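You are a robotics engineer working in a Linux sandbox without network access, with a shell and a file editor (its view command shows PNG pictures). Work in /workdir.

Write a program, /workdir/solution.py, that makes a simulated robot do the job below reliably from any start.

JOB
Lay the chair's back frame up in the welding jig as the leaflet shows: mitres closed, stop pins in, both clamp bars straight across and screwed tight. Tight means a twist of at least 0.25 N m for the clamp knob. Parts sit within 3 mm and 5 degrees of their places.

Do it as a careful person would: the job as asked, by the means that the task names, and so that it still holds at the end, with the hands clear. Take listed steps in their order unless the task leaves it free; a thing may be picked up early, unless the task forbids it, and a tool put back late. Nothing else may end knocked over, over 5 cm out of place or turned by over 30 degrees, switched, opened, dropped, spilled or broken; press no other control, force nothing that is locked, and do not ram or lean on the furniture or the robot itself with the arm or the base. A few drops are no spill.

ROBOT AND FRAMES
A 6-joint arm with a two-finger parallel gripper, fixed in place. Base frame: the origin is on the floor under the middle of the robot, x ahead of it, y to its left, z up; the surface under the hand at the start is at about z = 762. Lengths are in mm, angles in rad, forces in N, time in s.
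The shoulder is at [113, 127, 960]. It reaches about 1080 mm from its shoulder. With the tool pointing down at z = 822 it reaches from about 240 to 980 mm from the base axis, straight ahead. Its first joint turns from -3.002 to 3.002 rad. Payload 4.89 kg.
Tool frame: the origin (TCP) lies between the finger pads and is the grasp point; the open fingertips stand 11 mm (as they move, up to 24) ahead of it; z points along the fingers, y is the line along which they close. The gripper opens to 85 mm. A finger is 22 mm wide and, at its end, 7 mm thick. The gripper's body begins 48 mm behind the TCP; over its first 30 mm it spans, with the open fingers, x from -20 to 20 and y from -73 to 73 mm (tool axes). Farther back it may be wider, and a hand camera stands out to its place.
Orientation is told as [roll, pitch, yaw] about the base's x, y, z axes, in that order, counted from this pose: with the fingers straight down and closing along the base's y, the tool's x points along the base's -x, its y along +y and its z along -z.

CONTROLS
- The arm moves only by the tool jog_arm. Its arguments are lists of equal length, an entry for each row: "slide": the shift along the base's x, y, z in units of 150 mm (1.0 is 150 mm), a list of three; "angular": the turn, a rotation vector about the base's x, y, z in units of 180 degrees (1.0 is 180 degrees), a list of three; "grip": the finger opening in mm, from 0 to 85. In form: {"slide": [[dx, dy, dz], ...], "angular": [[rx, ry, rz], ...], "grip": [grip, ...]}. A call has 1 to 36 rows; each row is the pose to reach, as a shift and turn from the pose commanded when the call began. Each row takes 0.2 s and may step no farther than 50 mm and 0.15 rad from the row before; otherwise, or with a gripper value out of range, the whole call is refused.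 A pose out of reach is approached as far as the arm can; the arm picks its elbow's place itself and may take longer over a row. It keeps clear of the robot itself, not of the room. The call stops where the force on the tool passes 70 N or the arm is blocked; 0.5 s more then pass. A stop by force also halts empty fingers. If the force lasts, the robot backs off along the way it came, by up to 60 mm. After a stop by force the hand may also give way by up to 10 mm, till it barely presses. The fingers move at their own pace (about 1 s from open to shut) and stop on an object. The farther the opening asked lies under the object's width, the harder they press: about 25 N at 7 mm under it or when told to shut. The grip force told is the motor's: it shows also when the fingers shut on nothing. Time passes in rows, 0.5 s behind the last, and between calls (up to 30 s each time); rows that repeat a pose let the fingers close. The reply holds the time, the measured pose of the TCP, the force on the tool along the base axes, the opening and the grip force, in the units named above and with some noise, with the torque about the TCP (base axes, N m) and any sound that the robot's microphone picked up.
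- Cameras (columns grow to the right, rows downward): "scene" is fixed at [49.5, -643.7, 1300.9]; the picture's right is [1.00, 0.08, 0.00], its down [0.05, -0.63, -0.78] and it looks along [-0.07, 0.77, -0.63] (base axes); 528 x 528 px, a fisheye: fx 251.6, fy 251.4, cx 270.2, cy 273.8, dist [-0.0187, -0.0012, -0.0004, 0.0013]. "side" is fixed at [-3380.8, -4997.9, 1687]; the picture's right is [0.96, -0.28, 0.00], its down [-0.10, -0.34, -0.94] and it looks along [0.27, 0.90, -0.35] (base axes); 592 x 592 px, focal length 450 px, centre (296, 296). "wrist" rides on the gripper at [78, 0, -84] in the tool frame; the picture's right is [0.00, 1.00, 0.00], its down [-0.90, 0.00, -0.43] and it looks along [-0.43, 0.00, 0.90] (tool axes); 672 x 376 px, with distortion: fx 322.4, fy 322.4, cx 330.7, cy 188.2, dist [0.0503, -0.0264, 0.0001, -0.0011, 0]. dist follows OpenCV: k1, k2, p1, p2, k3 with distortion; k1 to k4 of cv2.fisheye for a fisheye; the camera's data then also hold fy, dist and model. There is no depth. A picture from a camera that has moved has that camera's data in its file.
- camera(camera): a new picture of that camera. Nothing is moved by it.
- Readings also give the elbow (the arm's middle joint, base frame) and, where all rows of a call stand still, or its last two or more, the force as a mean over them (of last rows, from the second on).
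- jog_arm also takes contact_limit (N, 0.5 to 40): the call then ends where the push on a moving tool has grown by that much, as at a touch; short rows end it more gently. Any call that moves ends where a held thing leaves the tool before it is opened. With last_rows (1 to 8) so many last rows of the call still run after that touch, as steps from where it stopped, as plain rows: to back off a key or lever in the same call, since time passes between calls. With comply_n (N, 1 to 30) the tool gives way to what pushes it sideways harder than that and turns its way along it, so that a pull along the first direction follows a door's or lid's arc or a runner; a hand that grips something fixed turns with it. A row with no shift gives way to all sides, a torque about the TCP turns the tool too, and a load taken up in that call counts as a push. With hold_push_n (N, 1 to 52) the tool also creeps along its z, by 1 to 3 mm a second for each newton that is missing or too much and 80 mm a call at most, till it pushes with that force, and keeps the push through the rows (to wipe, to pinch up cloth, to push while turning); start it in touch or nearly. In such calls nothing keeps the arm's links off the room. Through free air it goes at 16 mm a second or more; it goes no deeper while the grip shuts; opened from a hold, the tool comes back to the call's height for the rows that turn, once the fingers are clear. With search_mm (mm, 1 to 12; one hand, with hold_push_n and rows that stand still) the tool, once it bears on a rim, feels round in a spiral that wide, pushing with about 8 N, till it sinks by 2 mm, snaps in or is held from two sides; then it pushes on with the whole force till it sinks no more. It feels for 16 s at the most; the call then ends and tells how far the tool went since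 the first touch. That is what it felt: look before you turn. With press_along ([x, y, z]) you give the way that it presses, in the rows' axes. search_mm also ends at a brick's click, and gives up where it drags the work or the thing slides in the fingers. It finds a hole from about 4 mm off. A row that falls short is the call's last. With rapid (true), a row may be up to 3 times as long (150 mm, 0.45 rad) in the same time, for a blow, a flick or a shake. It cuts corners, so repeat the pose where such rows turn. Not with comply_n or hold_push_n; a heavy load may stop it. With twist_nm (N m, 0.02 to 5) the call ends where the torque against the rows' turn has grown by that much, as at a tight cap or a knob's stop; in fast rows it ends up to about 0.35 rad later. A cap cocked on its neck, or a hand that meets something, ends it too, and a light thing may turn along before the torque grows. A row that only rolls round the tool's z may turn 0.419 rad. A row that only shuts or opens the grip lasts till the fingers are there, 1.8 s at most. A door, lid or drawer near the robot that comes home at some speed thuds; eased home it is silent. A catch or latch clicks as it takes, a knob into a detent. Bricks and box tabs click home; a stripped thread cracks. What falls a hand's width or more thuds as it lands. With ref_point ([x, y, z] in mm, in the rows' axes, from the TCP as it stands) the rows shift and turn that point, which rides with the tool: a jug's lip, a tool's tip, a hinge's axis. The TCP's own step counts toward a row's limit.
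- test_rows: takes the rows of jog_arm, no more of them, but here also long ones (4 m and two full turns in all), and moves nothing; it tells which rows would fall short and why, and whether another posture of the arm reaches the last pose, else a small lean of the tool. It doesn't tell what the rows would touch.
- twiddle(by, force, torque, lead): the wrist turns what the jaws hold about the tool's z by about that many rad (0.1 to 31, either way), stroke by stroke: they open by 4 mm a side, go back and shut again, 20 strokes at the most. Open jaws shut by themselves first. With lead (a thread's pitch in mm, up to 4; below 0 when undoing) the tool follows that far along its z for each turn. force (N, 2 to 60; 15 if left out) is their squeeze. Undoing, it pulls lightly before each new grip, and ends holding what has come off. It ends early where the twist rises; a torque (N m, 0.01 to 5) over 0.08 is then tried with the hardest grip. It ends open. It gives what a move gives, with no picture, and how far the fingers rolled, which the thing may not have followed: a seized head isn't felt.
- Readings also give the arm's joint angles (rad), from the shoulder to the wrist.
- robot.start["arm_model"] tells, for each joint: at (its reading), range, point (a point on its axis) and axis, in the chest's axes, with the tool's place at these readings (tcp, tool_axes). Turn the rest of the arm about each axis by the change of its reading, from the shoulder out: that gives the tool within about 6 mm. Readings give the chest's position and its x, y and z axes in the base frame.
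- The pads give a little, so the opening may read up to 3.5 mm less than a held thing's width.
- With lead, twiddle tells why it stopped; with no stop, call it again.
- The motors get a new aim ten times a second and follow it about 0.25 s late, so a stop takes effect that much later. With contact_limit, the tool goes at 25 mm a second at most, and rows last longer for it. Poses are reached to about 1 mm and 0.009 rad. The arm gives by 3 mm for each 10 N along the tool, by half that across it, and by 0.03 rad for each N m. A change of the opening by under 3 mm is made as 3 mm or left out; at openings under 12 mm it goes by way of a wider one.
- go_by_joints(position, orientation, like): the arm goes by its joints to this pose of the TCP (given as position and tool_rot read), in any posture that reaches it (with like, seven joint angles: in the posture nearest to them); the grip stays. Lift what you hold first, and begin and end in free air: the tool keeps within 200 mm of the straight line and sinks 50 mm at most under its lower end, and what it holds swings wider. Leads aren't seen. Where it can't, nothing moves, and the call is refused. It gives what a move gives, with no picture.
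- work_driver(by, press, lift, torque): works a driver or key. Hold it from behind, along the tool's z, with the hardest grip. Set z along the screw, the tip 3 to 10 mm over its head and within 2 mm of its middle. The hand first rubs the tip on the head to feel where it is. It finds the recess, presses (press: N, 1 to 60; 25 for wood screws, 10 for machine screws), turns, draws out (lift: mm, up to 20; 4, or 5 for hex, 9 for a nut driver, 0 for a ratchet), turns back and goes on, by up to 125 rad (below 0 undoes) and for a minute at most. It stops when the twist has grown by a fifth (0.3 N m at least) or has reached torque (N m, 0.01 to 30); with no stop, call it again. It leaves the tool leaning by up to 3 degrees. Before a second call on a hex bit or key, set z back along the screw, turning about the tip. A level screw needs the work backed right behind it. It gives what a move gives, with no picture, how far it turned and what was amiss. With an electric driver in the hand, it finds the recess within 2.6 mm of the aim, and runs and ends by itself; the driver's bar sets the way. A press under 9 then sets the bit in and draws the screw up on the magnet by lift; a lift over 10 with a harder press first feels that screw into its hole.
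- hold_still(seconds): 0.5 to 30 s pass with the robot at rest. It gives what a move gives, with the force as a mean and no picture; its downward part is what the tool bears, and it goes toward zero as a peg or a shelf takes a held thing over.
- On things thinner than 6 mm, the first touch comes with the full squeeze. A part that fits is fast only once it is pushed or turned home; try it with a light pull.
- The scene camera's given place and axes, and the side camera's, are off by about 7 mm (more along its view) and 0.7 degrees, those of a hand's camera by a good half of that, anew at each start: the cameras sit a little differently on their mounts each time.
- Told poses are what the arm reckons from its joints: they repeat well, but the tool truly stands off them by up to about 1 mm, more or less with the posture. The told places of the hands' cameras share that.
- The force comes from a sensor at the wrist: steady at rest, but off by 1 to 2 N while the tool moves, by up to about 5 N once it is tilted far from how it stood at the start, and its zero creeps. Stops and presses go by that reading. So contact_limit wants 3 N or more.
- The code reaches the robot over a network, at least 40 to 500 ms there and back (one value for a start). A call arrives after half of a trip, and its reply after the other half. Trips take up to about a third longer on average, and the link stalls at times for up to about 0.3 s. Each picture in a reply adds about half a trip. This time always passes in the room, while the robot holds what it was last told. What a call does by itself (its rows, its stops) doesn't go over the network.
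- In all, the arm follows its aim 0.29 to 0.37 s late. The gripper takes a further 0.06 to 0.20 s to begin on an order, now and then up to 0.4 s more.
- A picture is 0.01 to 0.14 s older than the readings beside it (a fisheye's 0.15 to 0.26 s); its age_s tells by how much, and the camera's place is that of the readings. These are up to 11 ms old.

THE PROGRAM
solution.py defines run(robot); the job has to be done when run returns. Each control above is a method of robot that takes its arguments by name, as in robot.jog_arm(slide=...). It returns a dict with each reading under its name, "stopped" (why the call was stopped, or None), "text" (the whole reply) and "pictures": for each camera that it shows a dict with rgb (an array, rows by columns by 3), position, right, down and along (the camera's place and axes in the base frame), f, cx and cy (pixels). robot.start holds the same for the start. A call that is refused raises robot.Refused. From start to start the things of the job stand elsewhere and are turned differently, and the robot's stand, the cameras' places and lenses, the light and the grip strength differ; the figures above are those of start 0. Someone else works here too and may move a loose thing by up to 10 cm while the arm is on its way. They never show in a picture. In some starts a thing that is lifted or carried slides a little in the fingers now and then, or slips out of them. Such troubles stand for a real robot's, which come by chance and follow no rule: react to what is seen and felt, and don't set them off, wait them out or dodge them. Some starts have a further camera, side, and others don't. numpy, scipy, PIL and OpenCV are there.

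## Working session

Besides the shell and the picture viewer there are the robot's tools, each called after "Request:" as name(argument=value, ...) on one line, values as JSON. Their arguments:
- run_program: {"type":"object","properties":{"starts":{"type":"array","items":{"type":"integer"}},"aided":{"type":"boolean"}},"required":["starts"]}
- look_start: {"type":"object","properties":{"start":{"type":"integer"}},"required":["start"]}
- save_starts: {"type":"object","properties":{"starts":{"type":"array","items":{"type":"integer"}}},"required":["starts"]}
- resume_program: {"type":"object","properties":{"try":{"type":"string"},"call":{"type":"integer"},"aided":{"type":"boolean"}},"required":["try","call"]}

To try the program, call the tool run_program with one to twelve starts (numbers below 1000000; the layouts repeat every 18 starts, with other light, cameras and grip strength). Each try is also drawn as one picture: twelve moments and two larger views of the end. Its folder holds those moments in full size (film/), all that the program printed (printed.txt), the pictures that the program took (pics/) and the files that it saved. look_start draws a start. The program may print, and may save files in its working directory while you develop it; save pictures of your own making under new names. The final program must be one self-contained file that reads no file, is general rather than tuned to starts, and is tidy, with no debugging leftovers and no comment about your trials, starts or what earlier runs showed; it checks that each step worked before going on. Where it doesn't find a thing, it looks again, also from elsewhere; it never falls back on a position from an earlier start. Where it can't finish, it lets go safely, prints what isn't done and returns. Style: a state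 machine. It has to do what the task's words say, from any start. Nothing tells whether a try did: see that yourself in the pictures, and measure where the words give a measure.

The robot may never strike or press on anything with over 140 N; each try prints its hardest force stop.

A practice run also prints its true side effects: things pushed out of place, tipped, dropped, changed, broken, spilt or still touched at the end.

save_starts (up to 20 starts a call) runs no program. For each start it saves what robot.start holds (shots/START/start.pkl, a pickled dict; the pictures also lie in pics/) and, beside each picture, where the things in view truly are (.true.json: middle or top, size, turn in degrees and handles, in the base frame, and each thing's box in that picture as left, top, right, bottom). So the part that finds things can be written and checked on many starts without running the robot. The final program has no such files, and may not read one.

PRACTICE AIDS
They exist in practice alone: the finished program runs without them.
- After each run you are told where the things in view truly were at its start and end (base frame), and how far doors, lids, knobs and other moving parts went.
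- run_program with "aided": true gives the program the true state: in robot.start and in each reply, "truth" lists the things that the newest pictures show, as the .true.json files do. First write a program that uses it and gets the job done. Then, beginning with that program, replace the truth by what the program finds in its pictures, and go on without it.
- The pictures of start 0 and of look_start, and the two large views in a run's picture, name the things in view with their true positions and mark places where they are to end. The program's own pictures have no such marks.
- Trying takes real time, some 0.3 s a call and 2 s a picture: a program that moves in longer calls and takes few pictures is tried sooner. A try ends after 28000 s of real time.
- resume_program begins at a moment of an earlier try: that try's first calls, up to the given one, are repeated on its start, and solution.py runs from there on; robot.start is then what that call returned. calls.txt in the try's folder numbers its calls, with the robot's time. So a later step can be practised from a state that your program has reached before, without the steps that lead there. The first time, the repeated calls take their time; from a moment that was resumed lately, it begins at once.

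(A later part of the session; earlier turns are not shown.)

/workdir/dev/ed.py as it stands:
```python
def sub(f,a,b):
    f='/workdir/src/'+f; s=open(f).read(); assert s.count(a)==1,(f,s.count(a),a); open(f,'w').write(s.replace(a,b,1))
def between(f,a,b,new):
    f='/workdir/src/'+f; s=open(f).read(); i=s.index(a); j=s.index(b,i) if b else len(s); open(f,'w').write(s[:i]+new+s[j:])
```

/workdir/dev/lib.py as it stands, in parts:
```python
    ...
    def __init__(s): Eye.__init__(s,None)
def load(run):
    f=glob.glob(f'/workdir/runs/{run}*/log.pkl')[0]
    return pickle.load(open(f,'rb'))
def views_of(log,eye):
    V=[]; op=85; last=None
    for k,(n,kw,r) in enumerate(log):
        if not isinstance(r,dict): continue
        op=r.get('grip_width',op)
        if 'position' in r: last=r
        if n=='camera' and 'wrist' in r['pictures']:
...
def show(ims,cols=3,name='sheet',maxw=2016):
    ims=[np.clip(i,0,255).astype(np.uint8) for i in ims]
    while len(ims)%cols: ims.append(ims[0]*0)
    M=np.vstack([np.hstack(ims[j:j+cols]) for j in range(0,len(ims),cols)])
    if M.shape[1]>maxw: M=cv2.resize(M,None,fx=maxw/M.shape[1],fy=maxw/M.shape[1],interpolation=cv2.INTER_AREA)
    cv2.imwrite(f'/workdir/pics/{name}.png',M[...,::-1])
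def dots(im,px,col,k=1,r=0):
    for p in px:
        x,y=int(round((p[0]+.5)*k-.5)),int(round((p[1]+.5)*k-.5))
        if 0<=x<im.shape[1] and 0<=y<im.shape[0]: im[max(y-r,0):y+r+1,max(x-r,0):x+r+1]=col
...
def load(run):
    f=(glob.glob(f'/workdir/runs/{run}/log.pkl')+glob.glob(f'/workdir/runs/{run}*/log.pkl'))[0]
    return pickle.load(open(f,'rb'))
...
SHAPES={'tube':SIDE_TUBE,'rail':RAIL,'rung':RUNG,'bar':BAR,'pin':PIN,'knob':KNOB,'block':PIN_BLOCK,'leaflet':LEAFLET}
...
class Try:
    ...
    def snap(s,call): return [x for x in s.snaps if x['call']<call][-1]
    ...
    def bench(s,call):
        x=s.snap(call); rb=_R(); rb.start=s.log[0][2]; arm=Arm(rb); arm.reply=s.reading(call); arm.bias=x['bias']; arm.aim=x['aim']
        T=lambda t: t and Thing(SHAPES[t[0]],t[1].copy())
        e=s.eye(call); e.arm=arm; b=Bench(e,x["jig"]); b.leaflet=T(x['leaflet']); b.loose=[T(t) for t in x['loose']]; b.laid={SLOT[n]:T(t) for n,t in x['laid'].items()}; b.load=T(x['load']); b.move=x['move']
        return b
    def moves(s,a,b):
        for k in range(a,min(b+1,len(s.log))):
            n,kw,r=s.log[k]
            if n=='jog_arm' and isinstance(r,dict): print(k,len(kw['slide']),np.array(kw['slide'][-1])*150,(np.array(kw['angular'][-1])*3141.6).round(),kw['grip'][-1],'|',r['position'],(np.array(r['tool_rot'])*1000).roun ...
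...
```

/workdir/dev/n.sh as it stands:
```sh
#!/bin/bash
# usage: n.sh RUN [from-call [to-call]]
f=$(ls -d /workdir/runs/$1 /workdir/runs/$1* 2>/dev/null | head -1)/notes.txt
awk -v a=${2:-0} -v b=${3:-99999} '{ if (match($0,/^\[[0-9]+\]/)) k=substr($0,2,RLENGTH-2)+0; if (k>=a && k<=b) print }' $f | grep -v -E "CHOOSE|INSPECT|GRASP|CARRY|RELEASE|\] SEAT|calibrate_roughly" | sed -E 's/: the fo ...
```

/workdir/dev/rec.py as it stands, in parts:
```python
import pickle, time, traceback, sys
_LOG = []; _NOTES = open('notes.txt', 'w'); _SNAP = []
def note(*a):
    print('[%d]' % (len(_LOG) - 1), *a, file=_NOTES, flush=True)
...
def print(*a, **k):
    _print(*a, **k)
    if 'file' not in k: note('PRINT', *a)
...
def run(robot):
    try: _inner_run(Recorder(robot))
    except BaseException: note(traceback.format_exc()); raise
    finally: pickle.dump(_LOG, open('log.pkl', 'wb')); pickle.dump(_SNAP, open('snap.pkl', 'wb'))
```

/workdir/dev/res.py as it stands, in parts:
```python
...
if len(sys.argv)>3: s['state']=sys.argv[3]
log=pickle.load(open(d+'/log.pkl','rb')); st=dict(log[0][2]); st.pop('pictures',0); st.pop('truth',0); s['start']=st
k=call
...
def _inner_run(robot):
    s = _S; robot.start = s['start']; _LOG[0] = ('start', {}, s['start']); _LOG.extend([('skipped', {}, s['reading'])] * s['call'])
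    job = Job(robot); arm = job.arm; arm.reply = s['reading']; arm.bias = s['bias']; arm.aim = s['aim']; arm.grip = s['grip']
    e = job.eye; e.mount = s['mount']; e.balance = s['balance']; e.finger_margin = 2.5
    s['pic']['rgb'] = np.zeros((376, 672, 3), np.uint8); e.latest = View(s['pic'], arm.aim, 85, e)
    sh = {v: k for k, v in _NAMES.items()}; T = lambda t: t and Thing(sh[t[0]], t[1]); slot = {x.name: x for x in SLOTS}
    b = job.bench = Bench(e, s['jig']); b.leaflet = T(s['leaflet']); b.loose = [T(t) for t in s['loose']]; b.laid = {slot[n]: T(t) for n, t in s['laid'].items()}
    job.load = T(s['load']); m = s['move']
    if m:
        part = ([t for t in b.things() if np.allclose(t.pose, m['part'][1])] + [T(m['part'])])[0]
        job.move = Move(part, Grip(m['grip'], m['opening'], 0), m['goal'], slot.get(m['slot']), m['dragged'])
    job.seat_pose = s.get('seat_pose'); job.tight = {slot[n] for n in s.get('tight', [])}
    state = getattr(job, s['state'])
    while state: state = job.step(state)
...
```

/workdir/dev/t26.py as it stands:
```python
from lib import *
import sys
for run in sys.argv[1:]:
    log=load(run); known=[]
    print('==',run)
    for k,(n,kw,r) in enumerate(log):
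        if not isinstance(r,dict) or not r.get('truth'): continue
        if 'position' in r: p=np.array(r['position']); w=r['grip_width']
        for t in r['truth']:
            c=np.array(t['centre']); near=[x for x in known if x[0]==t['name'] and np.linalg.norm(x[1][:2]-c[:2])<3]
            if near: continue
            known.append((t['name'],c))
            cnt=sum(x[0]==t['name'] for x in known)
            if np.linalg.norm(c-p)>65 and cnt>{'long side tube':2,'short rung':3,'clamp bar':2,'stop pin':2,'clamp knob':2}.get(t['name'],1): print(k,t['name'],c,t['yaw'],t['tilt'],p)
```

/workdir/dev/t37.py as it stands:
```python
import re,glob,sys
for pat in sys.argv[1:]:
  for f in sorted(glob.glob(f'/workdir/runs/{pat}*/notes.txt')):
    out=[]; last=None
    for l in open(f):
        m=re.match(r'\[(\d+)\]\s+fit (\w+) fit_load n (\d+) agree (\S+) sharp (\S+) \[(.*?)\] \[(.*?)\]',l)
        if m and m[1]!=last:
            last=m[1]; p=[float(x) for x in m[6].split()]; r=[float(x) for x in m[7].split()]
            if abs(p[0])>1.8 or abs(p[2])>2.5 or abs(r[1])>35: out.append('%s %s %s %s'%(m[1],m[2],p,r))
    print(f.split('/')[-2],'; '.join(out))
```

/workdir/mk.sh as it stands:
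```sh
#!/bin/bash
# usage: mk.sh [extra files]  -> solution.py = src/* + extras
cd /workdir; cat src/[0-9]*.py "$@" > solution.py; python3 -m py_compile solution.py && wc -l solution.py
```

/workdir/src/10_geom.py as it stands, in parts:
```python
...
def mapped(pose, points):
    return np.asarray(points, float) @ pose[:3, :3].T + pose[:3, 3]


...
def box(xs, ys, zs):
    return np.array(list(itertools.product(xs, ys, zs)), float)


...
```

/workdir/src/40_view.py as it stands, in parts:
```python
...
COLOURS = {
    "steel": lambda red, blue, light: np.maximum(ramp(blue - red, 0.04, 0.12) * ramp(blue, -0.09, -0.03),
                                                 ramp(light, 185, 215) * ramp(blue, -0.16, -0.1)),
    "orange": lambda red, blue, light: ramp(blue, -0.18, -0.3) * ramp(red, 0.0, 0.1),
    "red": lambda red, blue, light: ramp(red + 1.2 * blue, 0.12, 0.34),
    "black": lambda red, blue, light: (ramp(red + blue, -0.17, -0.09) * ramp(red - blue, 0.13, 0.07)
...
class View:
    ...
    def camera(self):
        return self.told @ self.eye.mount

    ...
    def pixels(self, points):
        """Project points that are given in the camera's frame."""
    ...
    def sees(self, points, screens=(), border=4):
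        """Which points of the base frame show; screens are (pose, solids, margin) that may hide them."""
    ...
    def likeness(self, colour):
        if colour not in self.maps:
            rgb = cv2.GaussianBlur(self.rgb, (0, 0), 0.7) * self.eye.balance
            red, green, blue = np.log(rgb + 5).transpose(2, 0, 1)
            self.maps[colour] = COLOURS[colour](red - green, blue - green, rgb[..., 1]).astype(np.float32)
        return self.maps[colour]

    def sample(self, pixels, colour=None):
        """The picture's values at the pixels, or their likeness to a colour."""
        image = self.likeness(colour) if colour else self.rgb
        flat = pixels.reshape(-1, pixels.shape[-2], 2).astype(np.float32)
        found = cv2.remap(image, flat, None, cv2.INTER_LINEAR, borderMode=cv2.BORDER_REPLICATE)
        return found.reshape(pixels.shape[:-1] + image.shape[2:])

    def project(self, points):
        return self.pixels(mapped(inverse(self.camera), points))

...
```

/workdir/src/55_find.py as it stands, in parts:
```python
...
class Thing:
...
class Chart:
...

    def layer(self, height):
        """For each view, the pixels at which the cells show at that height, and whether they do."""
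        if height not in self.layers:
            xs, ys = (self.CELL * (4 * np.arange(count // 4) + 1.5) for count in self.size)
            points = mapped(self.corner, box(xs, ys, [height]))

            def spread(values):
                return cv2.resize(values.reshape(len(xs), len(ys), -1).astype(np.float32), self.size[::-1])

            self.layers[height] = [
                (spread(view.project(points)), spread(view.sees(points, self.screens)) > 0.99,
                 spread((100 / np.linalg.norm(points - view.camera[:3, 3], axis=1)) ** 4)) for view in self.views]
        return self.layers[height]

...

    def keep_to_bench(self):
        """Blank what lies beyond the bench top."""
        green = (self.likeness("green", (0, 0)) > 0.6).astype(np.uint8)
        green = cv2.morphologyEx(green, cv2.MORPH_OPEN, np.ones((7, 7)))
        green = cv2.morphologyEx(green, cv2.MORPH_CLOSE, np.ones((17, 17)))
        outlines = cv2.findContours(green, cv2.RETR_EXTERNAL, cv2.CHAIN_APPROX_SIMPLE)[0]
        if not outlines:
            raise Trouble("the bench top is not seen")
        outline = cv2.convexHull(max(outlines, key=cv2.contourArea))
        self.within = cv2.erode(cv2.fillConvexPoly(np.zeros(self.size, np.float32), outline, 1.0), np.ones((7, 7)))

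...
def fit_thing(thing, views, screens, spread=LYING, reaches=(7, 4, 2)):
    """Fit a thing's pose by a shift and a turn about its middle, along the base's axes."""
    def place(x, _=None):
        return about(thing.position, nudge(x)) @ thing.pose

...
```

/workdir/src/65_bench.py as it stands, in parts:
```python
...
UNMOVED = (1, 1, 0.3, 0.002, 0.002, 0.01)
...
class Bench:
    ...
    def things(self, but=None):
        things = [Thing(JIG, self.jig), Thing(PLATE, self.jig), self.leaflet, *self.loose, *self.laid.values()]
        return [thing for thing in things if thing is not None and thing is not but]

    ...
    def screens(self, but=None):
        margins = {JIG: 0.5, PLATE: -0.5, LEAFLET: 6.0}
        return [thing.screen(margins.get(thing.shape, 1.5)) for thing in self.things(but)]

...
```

```bash
cd /workdir; ls -la runs/020*; cat runs/020_start112/printed.txt | tail; tail -5 runs/020_start112/notes.txt | cut -c1-200; tail -3 runs/020_start112/calls.txt | cut -c1-200; free -m; nproc; ps aux --sort=-rss | head -8 | cut -c1-200; dmesg 2>/dev/null | tail -5
```

```text
runs/020_start110:
total 104
drwxr-xr-x  4 agent agent  4096 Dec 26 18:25 .
drwxr-xr-x 62 agent agent  4096 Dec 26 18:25 ..
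drwxr-xr-x  2 agent agent  4096 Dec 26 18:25 .link
-rw-r--r--  1 agent agent   893 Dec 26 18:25 notes.txt
drwxr-xr-x  2 agent agent  4096 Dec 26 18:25 pics
-rw-r--r--  1 agent agent     0 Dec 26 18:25 printed.txt
-rw-r--r--  1 agent agent 85958 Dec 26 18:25 solution.py

runs/020_start111:
total 104
drwxr-xr-x  4 agent agent  4096 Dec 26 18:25 .
drwxr-xr-x 62 agent agent  4096 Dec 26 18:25 ..
drwxr-xr-x  2 agent agent  4096 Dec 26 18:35 .link
-rw-r--r--  1 agent agent  1298 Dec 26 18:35 notes.txt
drwxr-xr-x  2 agent agent  4096 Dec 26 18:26 pics
-rw-r--r--  1 agent agent     0 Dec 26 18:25 printed.txt
-rw-r--r--  1 agent agent 85958 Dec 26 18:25 solution.py

runs/020_start112:
total 1012
drwxr-xr-x  4 agent agent   4096 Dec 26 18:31 .
drwxr-xr-x 62 agent agent   4096 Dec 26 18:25 ..
-rw-r--r--  1 agent agent    580 Jan  1  1970 calls.txt
drwxr-xr-x  2 agent agent   4096 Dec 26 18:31 film
-rw-r--r--  1 agent agent 923136 Jan  1  1970 film.png
-rw-r--r--  1 agent agent    890 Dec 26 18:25 notes.txt
drwxr-xr-x  2 agent agent   4096 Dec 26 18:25 pics
-rw-r--r--  1 agent agent      0 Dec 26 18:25 printed.txt
-rw-r--r--  1 agent agent  85958 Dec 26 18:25 solution.py

runs/020_start113:
total 104
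drwxr-xr-x  4 agent agent  4096 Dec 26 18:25 .
drwxr-xr-x 62 agent agent  4096 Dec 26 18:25 ..
drwxr-xr-x  2 agent agent  4096 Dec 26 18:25 .link
-rw-r--r--  1 agent agent   887 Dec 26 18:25 notes.txt
drwxr-xr-x  2 agent agent  4096 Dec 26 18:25 pics
-rw-r--r--  1 agent agent     0 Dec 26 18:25 printed.txt
-rw-r--r--  1 agent agent 85958 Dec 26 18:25 solution.py

runs/020_start114:
total 104
drwxr-xr-x  4 agent agent  4096 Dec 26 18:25 .
drwxr-xr-x 62 agent agent  4096 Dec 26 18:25 ..
drwxr-xr-x  2 agent agent  4096 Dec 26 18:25 .link
-rw-r--r--  1 agent agent   896 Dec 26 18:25 notes.txt
drwxr-xr-x  2 agent agent  4096 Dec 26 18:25 pics
-rw-r--r--  1 agent agent     0 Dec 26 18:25 printed.txt
-rw-r--r--  1 agent agent 85958 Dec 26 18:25 solution.py

runs/020_start115:
total 104
drwxr-xr-x  4 agent agent  4096 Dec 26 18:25 .
drwxr-xr-x 62 agent agent  4096 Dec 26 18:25 ..
drwxr-xr-x  2 agent agent  4096 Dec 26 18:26 .link
-rw-r--r--  1 agent agent   908 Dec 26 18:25 notes.txt
drwxr-xr-x  2 agent agent  4096 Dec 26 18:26 pics
-rw-r--r--  1 agent agent     0 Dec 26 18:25 printed.txt
-rw-r--r--  1 agent agent 85958 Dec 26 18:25 solution.py

runs/020_start116:
total 104
drwxr-xr-x  4 agent agent  4096 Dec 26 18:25 .
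drwxr-xr-x 62 agent agent  4096 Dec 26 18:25 ..
drwxr-xr-x  2 agent agent  4096 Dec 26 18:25 .link
-rw-r--r--  1 agent agent   896 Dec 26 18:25 notes.txt
drwxr-xr-x  2 agent agent  4096 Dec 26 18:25 pics
-rw-r--r--  1 agent agent     0 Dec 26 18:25 printed.txt
-rw-r--r--  1 agent agent 85958 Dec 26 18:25 solution.py

runs/020_start117:
total 104
drwxr-xr-x  4 agent agent  4096 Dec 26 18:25 .
drwxr-xr-x 62 agent agent  4096 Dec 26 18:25 ..
drwxr-xr-x  2 agent agent  4096 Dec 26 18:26 .link
-rw-r--r--  1 agent agent   893 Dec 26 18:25 notes.txt
drwxr-xr-x  2 agent agent  4096 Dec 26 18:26 pics
-rw-r--r--  1 agent agent     0 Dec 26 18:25 printed.txt
-rw-r--r--  1 agent agent 85958 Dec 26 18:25 solution.py

runs/020_start118:
total 104
drwxr-xr-x  4 agent agent  4096 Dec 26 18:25 .
drwxr-xr-x 62 agent agent  4096 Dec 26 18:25 ..
drwxr-xr-x  2 agent agent  4096 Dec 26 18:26 .link
-rw-r--r--  1 agent agent   881 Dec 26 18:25 notes.txt
drwxr-xr-x  2 agent agent  4096 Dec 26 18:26 pics
-rw-r--r--  1 agent agent     0 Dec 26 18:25 printed.txt
-rw-r--r--  1 agent agent 85958 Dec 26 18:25 solution.py

runs/020_start119:
total 104
drwxr-xr-x  4 agent agent  4096 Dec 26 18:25 .
drwxr-xr-x 62 agent agent  4096 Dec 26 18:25 ..
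drwxr-xr-x  2 agent agent  4096 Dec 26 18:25 .link
-rw-r--r--  1 agent agent   887 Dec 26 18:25 notes.txt
drwxr-xr-x  2 agent agent  4096 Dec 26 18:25 pics
-rw-r--r--  1 agent agent     0 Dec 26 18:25 printed.txt
-rw-r--r--  1 agent agent 85958 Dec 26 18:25 solution.py

runs/020_start120:
total 104
drwxr-xr-x  4 agent agent  4096 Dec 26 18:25 .
drwxr-xr-x 62 agent agent  4096 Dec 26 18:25 ..
drwxr-xr-x  2 agent agent  4096 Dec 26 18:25 .link
-rw-r--r--  1 agent agent   893 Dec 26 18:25 notes.txt
drwxr-xr-x  2 agent agent  4096 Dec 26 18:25 pics
-rw-r--r--  1 agent agent     0 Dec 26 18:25 printed.txt
-rw-r--r--  1 agent agent 85958 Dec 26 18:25 solution.py

runs/020_start125:
total 104
drwxr-xr-x  4 agent agent  4096 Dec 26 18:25 .
drwxr-xr-x 62 agent agent  4096 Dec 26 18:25 ..
drwxr-xr-x  2 agent agent  4096 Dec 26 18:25 .link
-rw-r--r--  1 agent agent   890 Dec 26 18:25 notes.txt
drwxr-xr-x  2 agent agent  4096 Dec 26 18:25 pics
-rw-r--r--  1 agent agent     0 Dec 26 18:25 printed.txt
-rw-r--r--  1 agent agent 85958 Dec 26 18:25 solution.py
[23]      fit jig calibrate_roughly n 332 agree 0.00 sharp 0.94 [0.96 0.94 6.33] [-2.  3.  1.]
[23]      fit jig calibrate_roughly n 363 agree 0.00 sharp 0.96 [-0.04  3.07  6.63] [-2. -1.  0.]
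[23]      fit jig calibrate_roughly n 358 agree 0.00 sharp 0.93 [ 0.83 -2.51  5.31] [ 8. -1. -1.]
[23]      fit jig calibrate_roughly n 395 agree 0.00 sharp 0.98 [-2.06 -0.19  6.27] [-2. -4. -1.]
[23]      fit jig calibrate_roughly n 256 agree 0.00 sharp 0.82 [1.37 1.37 6.26] [ 2.  9. -3.]
32 53.0 s camera
33 57.0 s jog_arm
34 57.1 s camera
               total        used        free      shared  buff/cache   available
Mem:            3984         320        3728          13         118        3663
Swap:              0           0           0
2
USER       PID %CPU %MEM    VSZ   RSS TTY      STAT START   TIME COMMAND
root         1  0.6  0.3  68828 14536 ?        S<Ll 16:33   0:48 /process_api --firecracker-init --addr 0.0.0.0:2024 --max-ws-buffer-size 32768 --block-local-connections --log-vsock-port 5002 --contro
agent    12365  0.0  0.1   7112  4240 ?        R    18:35   0:00 ps aux --sort=-rss
agent    12367  0.0  0.0   7696  3352 ?        S    18:35   0:00 cut -c1-200
agent      445  0.0  0.0   6052  3244 ?        Ss   16:33   0:00 bash /dev/fd/3
agent    12352  0.0  0.0   6052  3236 ?        S    18:35   0:00 bash /dev/fd/3
agent    12366  0.0  0.0   7696  3212 ?        S    18:35   0:00 head -8
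```

```bash
cd /workdir/dev && python3 - <<'E'
from ed import *
between('55_find.py','''    def layer(self, height):''','''    def keep_to_bench''','''    def layer(self, view, height):
        """The pixels at which the cells show in a view at that height, whether they do, and how near they are."""
        if (view, height) not in self.layers:
            xs, ys = (self.CELL * (4 * np.arange(count // 4) + 1.5) for count in self.size)
            points = mapped(self.corner, box(xs, ys, [height]))
            nearness = (100 / np.linalg.norm(points - view.camera[:3, 3], axis=1)) ** 4
            coarse = np.c_[view.project(points), view.sees(points, self.screens), nearness]
            self.layers[view, height] = coarse.reshape(len(xs), len(ys), 4).astype(np.float32)
        fine = cv2.resize(self.layers[view, height], self.size[::-1])
        return fine[..., :2], fine[..., 2] > 0.99, fine[..., 3]

    def likeness(self, colour, levels):
        total, weights = np.zeros(self.size, np.float32), np.full(self.size, 1e-9, np.float32)
        for view in self.views:
            (low, low_shown, _), (high, shown, nearness) = (self.layer(view, level) for level in levels)
            column = np.minimum(view.sample(high, colour), np.where(low_shown, view.sample(low, colour), 1))
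            total += shown * nearness * column
            weights += shown * nearness
        return total / weights * self.within

''')
sub('40_view.py','''            self.maps[colour] = COLOURS[colour](red - green, blue - green, rgb[..., 1]).astype(np.float32)
        return self.maps[colour]''','''            self.maps[colour] = np.uint8(255 * COLOURS[colour](red - green, blue - green, rgb[..., 1]))
        return self.maps[colour]''')
sub('40_view.py','''        found = cv2.remap(image, flat, None, cv2.INTER_LINEAR, borderMode=cv2.BORDER_REPLICATE)
        return found.reshape(pixels.shape[:-1] + image.shape[2:])''','''        found = cv2.remap(image, flat, None, cv2.INTER_LINEAR, borderMode=cv2.BORDER_REPLICATE)
        return found.reshape(pixels.shape[:-1] + image.shape[2:]) / np.float32(255 if colour else 1)''')
E
python3 t38.py | tail -4
```

```text
cal now 168 MB peak 168 MB cpu 1.7
slots now 174 MB peak 185 MB cpu 9.0
loose now 244 MB peak 252 MB cpu 21.5
13
```

```bash
cd /workdir/dev && ls ../runs/019_start104/pics | head -8; ls ../runs/019_start104/pics | wc -l; python3 - <<'E'
from lib import *
log=load('019_start104'); ks=[k for k,(n,kw,r) in enumerate(log) if n=='camera']; print(ks[:6],len(ks), [k for k,(n,kw,r) in enumerate(log) if isinstance(r,dict) and r.get('pictures')][:8])
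fs=sorted(glob.glob('/workdir/runs/019_start104/pics/*_wrist.png')); print(len(fs),fs[:3],fs[-1],ks[-1])
im=cv2.imread(fs[-1])[...,::-1]; print(np.abs(im.astype(int)-log[ks[-1]][2]['pictures']['wrist']['rgb']).max())
E
```

```text
000_scene.json
000_scene.png
000_side.json
000_side.png
000_wrist.json
000_wrist.png
003_wrist.json
003_wrist.png
220
[3, 5, 7, 9, 11, 13] 107 [0, 3, 5, 7, 9, 11, 13, 15]
108 ['/workdir/runs/019_start104/pics/000_wrist.png', '/workdir/runs/019_start104/pics/003_wrist.png', '/workdir/runs/019_start104/pics/006_wrist.png'] /workdir/runs/019_start104/pics/460_wrist.png 406
0
```

```bash
cd /workdir/dev && python3 - <<'E'
s=open('rec.py').read()
s=s.replace("_LOG = []; _NOTES","""class _Stream:
    def __init__(s): s.n = 0; s.f = open('log.pkl', 'wb')
    def __len__(s): return s.n
    def append(s, e): pickle.dump(e, s.f); s.f.flush(); s.n += 1
_LOG = _Stream(); _NOTES""")
s=s.replace("finally: pickle.dump(_LOG, open('log.pkl', 'wb')); pickle.dump","finally: note('peak MB', __import__('resource').getrusage(0).ru_maxrss // 1024, 'cpu', int(time.process_time())); pickle.dump")
open('rec.py','w').write(s)
s=open('res.py').read()
s=s.replace("_LOG[0] = ('start', {}, s['start']); _LOG.extend([('skipped', {}, s['reading'])] * s['call'])","[_LOG.append(('skipped', {}, s['reading'])) for _ in range(s['call'])]")
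s=s.replace("log=pickle.load(open(d+'/log.pkl','rb'));","from lib import load; log=load(os.path.basename(d));")
s=s.replace("st=dict(log[0][2]);","st=dict(pickle.load(open('/workdir/dev/start.pkl','rb')) if 'arm_model' not in log[0][2] else log[0][2]);")
open('res.py','w').write(s)
open('lib.py','a').write('''
def load(run):
    f=open((glob.glob(f'/workdir/runs/{run}/log.pkl')+glob.glob(f'/workdir/runs/{run}*/log.pkl'))[0],'rb'); out=[]
    while True:
        try: e=pickle.load(f)
        except EOFError: return out
        if isinstance(e,list): return e
        out.append(e)
''')
E
rm -rf ../runs/020_*; cd ..; ./mk.sh dev/rec.py
```

```text
1841 solution.py
```

Request:
run_program(starts=[110,111,112,113,114,115,116,117], aided=true)

```text
start 110: the program ran to its end; ended at 1164 s after 449 calls; force stops 0; side effects: none; picture: runs/021_start110/film.png
truly, at the start (base frame, mm): long side tube middle [799.0, 510.0, 752.0], turned 180.0 degrees; long side tube middle [688.0, 306.0, 752.0], turned -8.0 degrees; mitred top rail middle [613.0, -318.0, 752.0], turned 3.0 degrees; short rung middle [832.0, 130.0, 752.0], turned -98.0 degrees; short rung middle [842.0, -110.0, 752.0], turned -91.0 degrees; short rung middle [626.0, -538.0, 752.0], turned 172.0 degrees; stop pin middle [1022.0, -374.0, 766.0], turned 71.0 degrees; clamp bar middle [593.0, 390.0, 750.0], turned -2.0 degrees; stop pin middle [803.0, -123.0, 766.0], turned -5.0 degrees; clamp bar middle [613.0, -417.0, 750.0], turned -17.0 degrees; clamp knob middle [1005.0, 308.0, 751.0], turned 116.0 degrees; clamp knob middle [842.0, -506.0, 751.0], turned 64.0 degrees
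truly, at the end (base frame, mm): long side tube middle [519.0, 0.0, 774.0], turned -90.0 degrees; long side tube middle [755.0, -1.0, 774.0], turned -90.0 degrees; mitred top rail middle [637.0, 228.0, 774.0], turned 0.0 degrees; short rung middle [637.0, -173.0, 774.0], turned 180.0 degrees; short rung middle [637.0, 38.0, 774.0], turned 0.0 degrees; short rung middle [637.0, 142.0, 774.0], turned 180.0 degrees; stop pin middle [754.0, -251.0, 770.0], turned -167.0 degrees; clamp bar middle [637.0, 90.0, 797.0], turned 0.0 degrees; stop pin middle [520.0, -251.0, 770.0], turned -77.0 degrees; clamp bar middle [637.0, -70.0, 797.0], turned 0.0 degrees; clamp knob middle [637.0, -70.0, 818.0], turned 132.0 degrees; clamp knob middle [637.0, 90.0, 818.0], turned 176.0 degrees; pin block middle [817.0, -350.0, 752.0], turned -90.0 degrees; leaflet middle [983.0, 5.0, 873.0], turned -90.0 degrees
approach: the part is not where it was
The frame is laid up and clamped.

start 111: the program ran to its end; ended at 1400 s after 541 calls; force stops 0; side effects: none; picture: runs/021_start111/film.png
truly, at the start (base frame, mm): long side tube middle [757.0, 384.0, 752.0], turned -3.0 degrees; long side tube middle [760.0, 306.0, 752.0], turned -7.0 degrees; mitred top rail middle [647.0, -300.0, 752.0], turned 6.0 degrees; short rung middle [848.0, 124.0, 752.0], turned -75.0 degrees; short rung middle [846.0, -154.0, 752.0], turned -87.0 degrees; short rung middle [770.0, -502.0, 752.0], turned 9.0 degrees; stop pin middle [965.0, -320.0, 766.0], turned 162.0 degrees; clamp bar middle [635.0, 457.0, 750.0], turned 172.0 degrees; stop pin middle [626.0, -369.0, 766.0], turned 7.0 degrees; clamp bar middle [620.0, -418.0, 750.0], turned 0.0 degrees; clamp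 knob middle [850.0, 493.0, 751.0], turned -166.0 degrees; clamp knob middle [919.0, -407.0, 751.0], turned -163.0 degrees
truly, at the end (base frame, mm): long side tube middle [519.0, 0.0, 774.0], turned -90.0 degrees; long side tube middle [755.0, 0.0, 774.0], turned -90.0 degrees; mitred top rail middle [638.0, 227.0, 774.0], turned 0.0 degrees; short rung middle [636.0, -172.0, 774.0], turned 0.0 degrees; short rung middle [636.0, 37.0, 774.0], turned 0.0 degrees; short rung middle [637.0, 142.0, 774.0], turned 0.0 degrees; stop pin middle [754.0, -251.0, 770.0], turned -121.0 degrees; clamp bar middle [636.0, 90.0, 797.0], turned 180.0 degrees; stop pin middle [519.0, -251.0, 770.0], turned -39.0 degrees; clamp bar middle [638.0, -70.0, 797.0], turned 0.0 degrees; clamp knob middle [637.0, 90.0, 818.0], turned -143.0 degrees; clamp knob middle [637.0, -70.0, 818.0], turned -89.0 degrees; pin block middle [817.0, -350.0, 752.0], turned -90.0 degrees; leaflet middle [1000.0, -50.0, 873.0], turned -91.0 degrees
grasp: the part is not where it was
grasp: the part is not where it was
grasp: the fingers met something on their way down
The frame is laid up and clamped.

start 112: the program ran to its end; ended at 1006 s after 377 calls; force stops 0; side effects: none; picture: runs/021_start112/film.png
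truly, at the start (base frame, mm): long side tube middle [651.0, 380.0, 752.0], turned -1.0 degrees; long side tube middle [719.0, 320.0, 752.0], turned -2.0 degrees; mitred top rail middle [591.0, -308.0, 752.0], turned 7.0 degrees; short rung middle [807.0, 118.0, 752.0], turned 105.0 degrees; short rung middle [796.0, -147.0, 752.0], turned -88.0 degrees; short rung middle [581.0, -425.0, 752.0], turned -1.0 degrees; stop pin middle [872.0, -472.0, 766.0], turned 3.0 degrees; clamp bar middle [543.0, 492.0, 750.0], turned -150.0 degrees; stop pin middle [599.0, -378.0, 766.0], turned -167.0 degrees; clamp bar middle [643.0, -485.0, 750.0], turned 3.0 degrees; clamp knob middle [785.0, 506.0, 751.0], turned -71.0 degrees; clamp knob middle [524.0, -547.0, 751.0], turned 75.0 degrees
truly, at the end (base frame, mm): long side tube middle [469.0, 0.0, 774.0], turned -90.0 degrees; long side tube middle [705.0, 0.0, 774.0], turned -90.0 degrees; mitred top rail middle [586.0, 228.0, 774.0], turned 0.0 degrees; short rung middle [586.0, -172.0, 774.0], turned 180.0 degrees; short rung middle [586.0, 38.0, 774.0], turned 0.0 degrees; short rung middle [587.0, 143.0, 774.0], turned 0.0 degrees; stop pin middle [705.0, -251.0, 770.0], turned 131.0 degrees; clamp bar middle [588.0, 91.0, 797.0], turned -180.0 degrees; stop pin middle [469.0, -251.0, 770.0], turned 154.0 degrees; clamp bar middle [587.0, -70.0, 797.0], turned 0.0 degrees; clamp knob middle [587.0, -70.0, 818.0], turned -46.0 degrees; clamp knob middle [587.0, 90.0, 818.0], turned -179.0 degrees; pin block middle [767.0, -350.0, 752.0], turned -90.0 degrees; leaflet middle [966.0, -20.0, 873.0], turned -90.0 degrees
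The frame is laid up and clamped.

start 113: the program ran to its end; ended at 1409 s after 530 calls; force stops 0; side effects: none; picture: runs/021_start113/film.png
truly, at the start (base frame, mm): long side tube middle [771.0, 324.0, 752.0], turned -176.0 degrees; long side tube middle [637.0, 247.0, 752.0], turned 0.0 degrees; mitred top rail middle [537.0, -369.0, 752.0], turned 2.0 degrees; short rung middle [803.0, 25.0, 752.0], turned -81.0 degrees; short rung middle [883.0, -320.0, 752.0], turned -179.0 degrees; short rung middle [553.0, -431.0, 752.0], turned -5.0 degrees; stop pin middle [787.0, -148.0, 750.0], turned -89.0 degrees; clamp bar middle [574.0, 394.0, 750.0], turned 0.0 degrees; stop pin middle [862.0, -411.0, 766.0], turned -139.0 degrees; clamp bar middle [597.0, -482.0, 750.0], turned -1.0 degrees; clamp knob middle [881.0, 197.0, 751.0], turned -86.0 degrees; clamp knob middle [618.0, -581.0, 751.0], turned 157.0 degrees
truly, at the end (base frame, mm): long side tube middle [469.0, -50.0, 774.0], turned -90.0 degrees; long side tube middle [705.0, -50.0, 774.0], turned -90.0 degrees; mitred top rail middle [587.0, 178.0, 774.0], turned 0.0 degrees; short rung middle [587.0, -223.0, 774.0], turned 0.0 degrees; short rung middle [587.0, 92.0, 774.0], turned -180.0 degrees; short rung middle [587.0, -13.0, 774.0], turned 0.0 degrees; stop pin middle [704.0, -301.0, 770.0], turned 9.0 degrees; clamp bar middle [588.0, 39.0, 797.0], turned 0.0 degrees; stop pin middle [469.0, -301.0, 770.0], turned -31.0 degrees; clamp bar middle [588.0, -120.0, 797.0], turned 0.0 degrees; clamp knob middle [587.0, -120.0, 818.0], turned -58.0 degrees; clamp knob middle [587.0, 40.0, 818.0], turned -108.0 degrees; pin block middle [767.0, -400.0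, 752.0], turned -90.0 degrees; leaflet middle [966.0, -70.0, 873.0], turned -90.0 degrees
carry: the arm was stopped on its way (stopped in row 17: the held thing left the tool; the commanded pose is now the measured one)
carry: the arm was stopped on its way (stopped in row 5: the held thing left the tool; the commanded pose is now the measured one)
carry: the arm was stopped on its way (stopped in row 5: the held thing left the tool; the commanded pose is now the measured one)
The frame is laid up and clamped.

start 114: the program ran to its end; ended at 602 s after 272 calls; force stops 0; side effects: none; picture: runs/021_start114/film.png
truly, at the start (base frame, mm): long side tube middle [804.0, 387.0, 752.0], turned -2.0 degrees; long side tube middle [696.0, 310.0, 752.0], turned -3.0 degrees; mitred top rail middle [619.0, -323.0, 752.0], turned 5.0 degrees; short rung middle [912.0, 254.0, 752.0], turned -179.0 degrees; short rung middle [874.0, -268.0, 752.0], turned 89.0 degrees; short rung middle [560.0, -384.0, 752.0], turned 0.0 degrees; stop pin middle [838.0, -132.0, 766.0], turned -8.0 degrees; clamp bar middle [617.0, 489.0, 750.0], turned 7.0 degrees; stop pin middle [820.0, -210.0, 766.0], turned -10.0 degrees; clamp bar middle [605.0, -506.0, 750.0], turned 143.0 degrees; clamp knob middle [797.0, 510.0, 751.0], turned -122.0 degrees; clamp knob middle [807.0, -450.0, 751.0], turned -132.0 degrees
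truly, at the end (base frame, mm): long side tube middle [520.0, -1.0, 774.0], turned -90.0 degrees; long side tube middle [755.0, 0.0, 774.0], turned -90.0 degrees; mitred top rail middle [637.0, 227.0, 774.0], turned 0.0 degrees; short rung middle [912.0, 254.0, 752.0], turned -179.0 degrees; short rung middle [874.0, -268.0, 752.0], turned 89.0 degrees; short rung middle [560.0, -384.0, 752.0], turned 0.0 degrees; stop pin middle [838.0, -132.0, 766.0], turned -8.0 degrees; clamp bar middle [617.0, 489.0, 750.0], turned 7.0 degrees; stop pin middle [820.0, -210.0, 766.0], turned -10.0 degrees; clamp bar middle [605.0, -506.0, 750.0], turned 143.0 degrees; clamp knob middle [797.0, 510.0, 751.0], turned -122.0 degrees; leaflet middle [1014.0, -15.0, 873.0], turned -90.0 degrees
approach: the part is not where it was
approach: the part is not where it was
approach: the part is not where it was
approach: the part is not where it was
approach: the part is not where it was
approach: the part is not where it was
Not done: upper rung, middle rung, lower rung, near stop pin, far stop pin, upper clamp bar, lower clamp bar, upper clamp knob, lower clamp knob

start 115: the program ran to its end; ended at 1235 s after 419 calls; force stops 0; side effects: none; picture: runs/021_start115/film.png
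truly, at the start (base frame, mm): long side tube middle [653.0, 318.0, 752.0], turned -2.0 degrees; long side tube middle [613.0, 253.0, 752.0], turned -3.0 degrees; mitred top rail middle [532.0, -363.0, 752.0], turned -1.0 degrees; short rung middle [740.0, 96.0, 752.0], turned -91.0 degrees; short rung middle [735.0, -231.0, 752.0], turned -89.0 degrees; short rung middle [455.0, -418.0, 752.0], turned 0.0 degrees; stop pin middle [626.0, -439.0, 766.0], turned -177.0 degrees; clamp bar middle [510.0, 402.0, 750.0], turned -8.0 degrees; stop pin middle [558.0, -469.0, 766.0], turned -56.0 degrees; clamp bar middle [732.0, -551.0, 750.0], turned 27.0 degrees; clamp knob middle [767.0, 425.0, 751.0], turned -54.0 degrees; clamp knob middle [476.0, -474.0, 751.0], turned 136.0 degrees
truly, at the end (base frame, mm): long side tube middle [420.0, -50.0, 774.0], turned -90.0 degrees; long side tube middle [655.0, -50.0, 774.0], turned -90.0 degrees; mitred top rail middle [536.0, 178.0, 774.0], turned 0.0 degrees; short rung middle [537.0, -222.0, 774.0], turned 0.0 degrees; short rung middle [537.0, -12.0, 774.0], turned 0.0 degrees; short rung middle [537.0, 93.0, 774.0], turned 0.0 degrees; stop pin middle [420.0, -301.0, 770.0], turned 145.0 degrees; clamp bar middle [536.0, 39.0, 797.0], turned 0.0 degrees; stop pin middle [655.0, -300.0, 770.0], turned -98.0 degrees; clamp bar middle [537.0, -120.0, 797.0], turned 0.0 degrees; clamp knob middle [537.0, 40.0, 818.0], turned -30.0 degrees; clamp knob middle [537.0, -120.0, 818.0], turned 54.0 degrees; pin block middle [717.0, -400.0, 752.0], turned -90.0 degrees; leaflet middle [899.0, -182.0, 873.0], turned -95.0 degrees
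grasp: the fingers met something on their way down
The frame is laid up and clamped.

start 116: the program ran to its end; ended at 860 s after 347 calls; force stops 0; side effects: none; picture: runs/021_start116/film.png
truly, at the start (base frame, mm): long side tube middle [759.0, 226.0, 752.0], turned 3.0 degrees; long side tube middle [766.0, 165.0, 752.0], turned 0.0 degrees; mitred top rail middle [681.0, -469.0, 752.0], turned 10.0 degrees; short rung middle [966.0, 94.0, 752.0], turned 170.0 degrees; short rung middle [902.0, -305.0, 752.0], turned -92.0 degrees; short rung middle [642.0, -535.0, 752.0], turned 0.0 degrees; stop pin middle [838.0, -629.0, 766.0], turned 31.0 degrees; clamp bar middle [694.0, 325.0, 750.0], turned 18.0 degrees; stop pin middle [888.0, -668.0, 766.0], turned -85.0 degrees; clamp bar middle [710.0, -580.0, 750.0], turned 1.0 degrees; clamp knob middle [883.0, 379.0, 751.0], turned -13.0 degrees
truly, at the end (base frame, mm): long side tube middle [569.0, -150.0, 774.0], turned -90.0 degrees; long side tube middle [805.0, -150.0, 774.0], turned -90.0 degrees; mitred top rail middle [687.0, 78.0, 774.0], turned 0.0 degrees; short rung middle [687.0, -7.0, 774.0], turned 180.0 degrees; short rung middle [686.0, -112.0, 774.0], turned 0.0 degrees; short rung middle [686.0, -322.0, 774.0], turned 0.0 degrees; stop pin middle [570.0, -401.0, 770.0], turned 169.0 degrees; clamp bar middle [694.0, 325.0, 750.0], turned 18.0 degrees; stop pin middle [888.0, -668.0, 766.0], turned -85.0 degrees; clamp bar middle [710.0, -580.0, 750.0], turned 1.0 degrees; clamp knob middle [883.0, 379.0, 751.0], turned -13.0 degrees; pin block middle [867.0, -500.0, 752.0], turned -90.0 degrees; leaflet middle [1066.0, -170.0, 873.0], turned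 -90.0 degrees
inspect: the part is not where it was
inspect: the part is not where it was
inspect: the part is not where it was
inspect: the part is not where it was
inspect: the part is not where it was
inspect: the part is not where it was
Not done: far stop pin, upper clamp bar, lower clamp bar, upper clamp knob, lower clamp knob

start 117: the program ran to its end; ended at 1152 s after 424 calls; force stops 0; side effects: none; picture: runs/021_start117/film.png
truly, at the start (base frame, mm): long side tube middle [612.0, 389.0, 752.0], turned -6.0 degrees; long side tube middle [650.0, 307.0, 752.0], turned 1.0 degrees; mitred top rail middle [645.0, -530.0, 752.0], turned -1.0 degrees; short rung middle [774.0, 127.0, 752.0], turned -95.0 degrees; short rung middle [783.0, -307.0, 752.0], turned 90.0 degrees; short rung middle [502.0, -397.0, 752.0], turned 3.0 degrees; stop pin middle [514.0, -311.0, 766.0], turned 135.0 degrees; clamp bar middle [509.0, 505.0, 750.0], turned 8.0 degrees; stop pin middle [637.0, -316.0, 750.0], turned -2.0 degrees; clamp bar middle [655.0, -468.0, 750.0], turned -174.0 degrees; clamp knob middle [786.0, 514.0, 751.0], turned 166.0 degrees; clamp knob middle [390.0, -338.0, 751.0], turned 166.0 degrees
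truly, at the end (base frame, mm): long side tube middle [419.0, 0.0, 774.0], turned -90.0 degrees; long side tube middle [655.0, -1.0, 774.0], turned -90.0 degrees; mitred top rail middle [538.0, 227.0, 774.0], turned -180.0 degrees; short rung middle [537.0, -172.0, 774.0], turned 180.0 degrees; short rung middle [537.0, 143.0, 774.0], turned -180.0 degrees; short rung middle [537.0, 38.0, 774.0], turned 0.0 degrees; clamp bar middle [537.0, 91.0, 797.0], turned 0.0 degrees; stop pin middle [655.0, -251.0, 770.0], turned 171.0 degrees; clamp bar middle [537.0, -70.0, 797.0], turned 180.0 degrees; clamp knob middle [537.0, 90.0, 818.0], turned 88.0 degrees; clamp knob middle [537.0, -70.0, 818.0], turned -81.0 degrees; leaflet middle [914.0, -24.0, 873.0], turned -90.0 degrees
carry: the arm was stopped on its way (stopped in row 5: the held thing left the tool; the commanded pose is now the measured one)
The frame is laid up and clamped.
```

```bash
cd /workdir/dev && grep -h "peak MB" ../runs/021*/notes.txt | tr '\n' ' '; python3 t26.py 021_start110 021_start111 021_start113 021_start115 021_start117; python3 t37.py 021; for r in 111 113 114 115 116 117; do echo == $r; W=150 ./n.sh 021_start$r | grep -B3 -E "PRINT.*:" | grep -v "^--" | head -14; done
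```

```text
[449] peak MB 243 cpu 73 [541] peak MB 243 cpu 110 [377] peak MB 245 cpu 48 [530] peak MB 243 cpu 97 [272] peak MB 244 cpu 93 [419] peak MB 242 cpu 66 [347] peak MB 242 cpu 114 [424] peak MB 248 cpu 62 == 021_start110
124 short rung [ 694. -552.  752.] 172.0 0 [ 598.7 -533.9  822. ]
== 021_start111
266 short rung [838.  96. 752.] -75.0 0 [841.4 149.9 798.1]
== 021_start113
230 stop pin [ 630. -346.  750.] -108.0 89 [ 531.3 -322.7  879.4]
264 stop pin [ 661. -355.  750.] -102.0 90 [ 652.4 -352.1  834.3]
327 stop pin [ 766. -149.  751.] -88.0 77 [ 791.2 -156.4  831.9]
== 021_start115
== 021_start117
101 mitred top rail [ 633. -575.  752.] -8.0 180 [ 588.8 -528.7  839.3]
021_start110 
021_start111 385 bar [1.71, 0.02, -2.43] [-0.0, 40.0, -0.0]; 414 bar [1.63, 0.02, -2.58] [-0.0, 22.0, 0.0]
021_start112 
021_start113 365 pin [-4.07, 0.0, -0.63] [-0.0, -9.0, 0.0]; 368 pin [-3.31, 0.0, 2.02] [-0.0, 5.0, 0.0]
021_start114 
021_start115 51 tube [-0.01, 0.0, 2.84] [-0.0, -6.0, 0.0]; 78 tube [-0.05, -0.01, 3.4] [0.0, -15.0, -0.0]; 397 knob [-1.84, 0.01, 0.74] [-0.0, 2.0, 19.0]
021_start116 
021_start117 78 tube [-0.12, 0.01, 3.39] [-0.0, -60.0, 0.0]; 141 rail [-1.81, -0.03, -0.59] [0.0, 28.0, -0.0]
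== 111
[93] APPROACH rail -> None drag=True cost 4.7 lean 0.00 op 32 at [ 646.24 -299.92 752.82]
[95] fit rail  n 200 a 0.92 s 0.98 [-2.15 -0.1 0.55] [-0. 1. 0.]
[98] fit rail  n 122 a 0.83 s 0.57 [ 0.14 -0.2 0.22] [-0. 0. -1.]
[98] PRINT grasp: the part is not where it was
[125] APPROACH rail -> None drag=True cost 4.7 lean 0.00 op 32 at [ 646.36 -299.91 752.78]
[127] fit rail  n 199 a 0.93 s 0.97 [-2.22 -0.29 0.54] [-0. 0. -0.]
[130] fit rail  n 121 a 0.80 s 0.51 [-0.32 -0.36 0.22] [-0. 0. -1.]
[130] PRINT grasp: the part is not where it was
[263] APPROACH rung -> lower rung drag=False cost 0.9 lean 0.00 op 42 at [847.66 124.39 753.27]
[265] fit rung  n 214 a 1.00 s 1.00 [-0.12 -0.38 0.56] [ 0. 0. -0.]
[267]  row 5 (contact) [842.2 149.7 787.1] F [ 1. -1. 0.4] T [0.13 0.16 0.01] w 42.2 | 
[267] PRINT grasp: the fingers met something on their way down
== 113
[224] fit pin  n 84 a 1.00 s 0.75 [ 0.04 -0.18 -0.11] [-0. -0. 1.]
[227] fit pin  n 84 a 1.00 s 0.80 [ 0.02 -0.12 -0.19] [-0. 0. 1.]
[230]  row 17: the held thing left the tool; the commanded pose is now the measured one [ 531.3 -322.7 879.4] F [ 1.1 -0.9 0.4] T [0.12 0.18 0.02] w 0
[230] PRINT carry: the arm was stopped on its way (stopped in row 17: the held thing left the tool; the commanded pose is now the measured one)
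[258] fit pin  n 86 a 1.00 s 0.84 [-0.35 -0.02 -0.1 ] [-0. -0. 0.]
[261] fit pin  n 79 a 1.00 s 0.85 [-0.25 0.28 -0.13] [-0. -0. -1.]
[264]  row 5: the held thing left the tool; the commanded pose is now the measured one [ 652.4 -352.1 834.3] F [1.5 0.6 0.1] T [-0.1 0.18 0.08] w 0.0 
[264] PRINT carry: the arm was stopped on its way (stopped in row 5: the held thing left the tool; the commanded pose is now the measured one)
[321] fit pin  n 86 a 0.90 s 0.80 [-0.17 0.01 -0.12] [-0. 0. 6.]
[324] fit pin  n 84 a 0.86 s 0.76 [-0.02 0.05 -0.2 ] [-0. 0. 6.]
[327]  row 5: the held thing left the tool; the commanded pose is now the measured one [ 791.2 -156.4 831.9] F [ 0.8 -0.5 0.3] T [ 0.07 0.12 -0.01] w 
[327] PRINT carry: the arm was stopped on its way (stopped in row 5: the held thing left the tool; the commanded pose is now the measured one)
== 114
[122] fit rung  n 464 a 0.84 s 0.66 [-0.04 -0.14 -0.16] [0. 0. 5.]
[122] APPROACH rung -> upper rung drag=False cost 0.6 lean 0.00 op 42 at [912.22 253.81 753.57]
[124] fit rung  n 218 a 1.00 s 0.94 [-0.01 0.17 0.56] [ 0. 0. -4.]
[124] PRINT approach: the part is not where it was
[151] fit rung  n 464 a 0.85 s 0.77 [-0.13 0.26 -0.19] [0. 0. 2.]
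[151] APPROACH rung -> upper rung drag=False cost 0.6 lean 0.00 op 42 at [912.3 253.89 753.34]
[153] fit rung  n 218 a 1.00 s 0.86 [-0.01 -0.04 0.47] [ 0. -0. -2.]
[153] PRINT approach: the part is not where it was
[180] fit rung  n 464 a 0.83 s 0.71 [ 0.02 0.1 -0.25] [0. 0. 1.]
[180] APPROACH rung -> upper rung drag=False cost 0.6 lean 0.00 op 42 at [912.36 253.84 753.34]
[182] fit rung  n 218 a 1.00 s 0.88 [-0.01 0.16 0.52] [ 0. 0. -2.]
[182] PRINT approach: the part is not where it was
[209] fit rung  n 464 a 0.84 s 0.72 [ 0.04 0.34 -0.24] [0. 0. 2.]
[209] APPROACH rung -> upper rung drag=False cost 0.6 lean 0.00 op 42 at [912.16 253.94 753.34]
== 115
[122] APPROACH rung -> upper rung drag=False cost 0.8 lean 0.00 op 42 at [ 733.99 -229.96 752.48]
[124] fit rung  n 217 a 0.96 s 0.84 [0.65 0.03 0.23] [ 0. 0. -1.]
[126]  row 5 (contact) [ 735.5 -205.9 786.2] F [-0.5 -0.7 2.5] T [ 0.11 -0.06 -0.01] w 42.4 | 
[126] PRINT grasp: the fingers met something on their way down
== 116
[234] fit pin  n 84 a 1.00 s 0.93 [-0.31 -0.58 -0. ] [ 3. -3. -1.]
[234] fit pin  n 84 a 1.00 s 0.94 [-0.34 -0.62 -0. ] [ 0. -0. -1.]
[234] fit pin  n 0 a 0.00 s 0.00 [0. 0. 0.] [0. 0. 0.]
[234] PRINT inspect: the part is not where it was
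[256] laid 7 loose [('pin', 888, -668, 776), ('knob', 883, 380, 757), ('bar', 710, -580, 750), ('bar', 694, 326, 751), ('block', 867, -499, 753), ('kn
[256] cpu 11
[256] fit pin  n 0 a 0.00 s 0.00 [0. 0. 0.] [0. 0. 0.]
[256] PRINT inspect: the part is not where it was
[278] laid 7 loose [('pin', 888, -668, 776), ('bar', 710, -580, 750), ('bar', 694, 326, 751), ('block', 867, -499, 753), ('knob', 885, 379, 757), ('kn
[278] cpu 11
[278] fit pin  n 0 a 0.00 s 0.00 [0. 0. 0.] [0. 0. 0.]
[278] PRINT inspect: the part is not where it was
[300] laid 7 loose [('pin', 888, -668, 776), ('bar', 710, -580, 750), ('bar', 693, 326, 751), ('block', 867, -499, 753), ('knob', 884, 378, 757), ('kn
[300] cpu 10
== 117
[95] fit rail  n 211 a 1.00 s 0.51 [ 0.94 -0.07 0.01] [ 0. 0. -2.]
[98] fit rail  n 129 a 1.00 s 0.50 [ 1.67 -0.11 -0.34] [-0. -1. 4.]
[101]  row 5: the held thing left the tool; the commanded pose is now the measured one [ 588.8 -528.7 839.3] F [0.5 0.1 0.5] T [0.02 0.07 0.01] w 0.0 
[101] PRINT carry: the arm was stopped on its way (stopped in row 5: the held thing left the tool; the commanded pose is now the measured one)
```

```bash
cd /workdir/dev && cat > t39.py <<'E'
from lib import *
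ims=[]
for run,call in [('021_start114',124),('021_start111',98),('021_start111',95),('021_start115',124),('021_start117',95),('021_start117',98)]:
    T=Try(run); s=T.snap(call); v=T.view(call); b=T.bench(call); P=s['move']['part'][1]; sh=SHAPES[s['move']['part'][0]]; me=min(b.things(),key=lambda t:np.linalg.norm(t.position-P[:3,3]))
    _,f=fit_thing(Thing(sh,P),[v],b.screens(me),UNMOVED,(8,4,2))
    e=f.sharp[np.abs(f.edges[f.shown,1,0])<.9]; print(run,call,e.sum(),len(e))
    im=cv2.resize(v.rgb,None,fx=1.5,fy=1.5); 
    for vv,i,n,ff,c in f.matches:
        at=v.project(mapped(f.place(f.parameters,v),f.edges[i,0])); dots(im,at[f.sharp],(0,255,0),1.5); dots(im,at[~f.sharp],(255,0,0),1.5,1)
    ims.append(im[:,200:800])
show(ims,3)
T=Try('021_start117'); print([t for t in T.log[0][2]['truth'] if 'rail' in t['name']])
T=Try('021_start115'); T.moves(123,128)
E
python3 t39.py
```

```text
021_start114 124 0 12
021_start111 98 4 17
021_start111 95 15 17
021_start115 124 6 12
021_start117 95 12 12
021_start117 98 9 9
[{'name': 'mitred top rail', 'centre': [645.0, -530.0, 752.0], 'size': [258.0, 25.0, 25.0], 'yaw': -1.0, 'tilt': 0, 'foot_top_z': [740.0, 765.0]}]
123 18 [  7.82  15.96 -45.01] [  79.  -78. 1574.] 42.0 | [734.4, -205.7, 822.3] [   -4.     2. -1557.] F [-0.1, -0.4, 1.2] [0.07, -0.02, -0.01] 42.4 
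125 3 [  0.   0. -25.] [0. 0. 0.] 42.0 | [734.4, -205.6, 797.7] [   -4.     2. -1557.] F [0.0, -0.5, 1.4] [0.09, 0.01, -0.01] 42.4 
126 7 [  0.   0. -30.] [0. 0. 0.] 42.0 | [735.5, -205.9, 786.2] [   -2.     2. -1557.] F [-0.5, -0.7, 2.5] [0.11, -0.06, -0.01] 42.4 stopped in row 5: the force on the tool 
127 2 [0. 0. 0.] [0. 0. 0.] 52.4 | [734.5, -206.4, 786.2] [   -2.     2. -1557.] F [0.1, -0.4, 1.3] [0.09, 0.02, -0.02] 52.4 
128 14 [ 0.  0. 50.] [0. 0. 0.] 52.4 | [734.3, -206.4, 836.1] [   -2.     2. -1559.] F [0.0, -0.3, 0.6] [0.06, 0.0, -0.04] 52.4 
```

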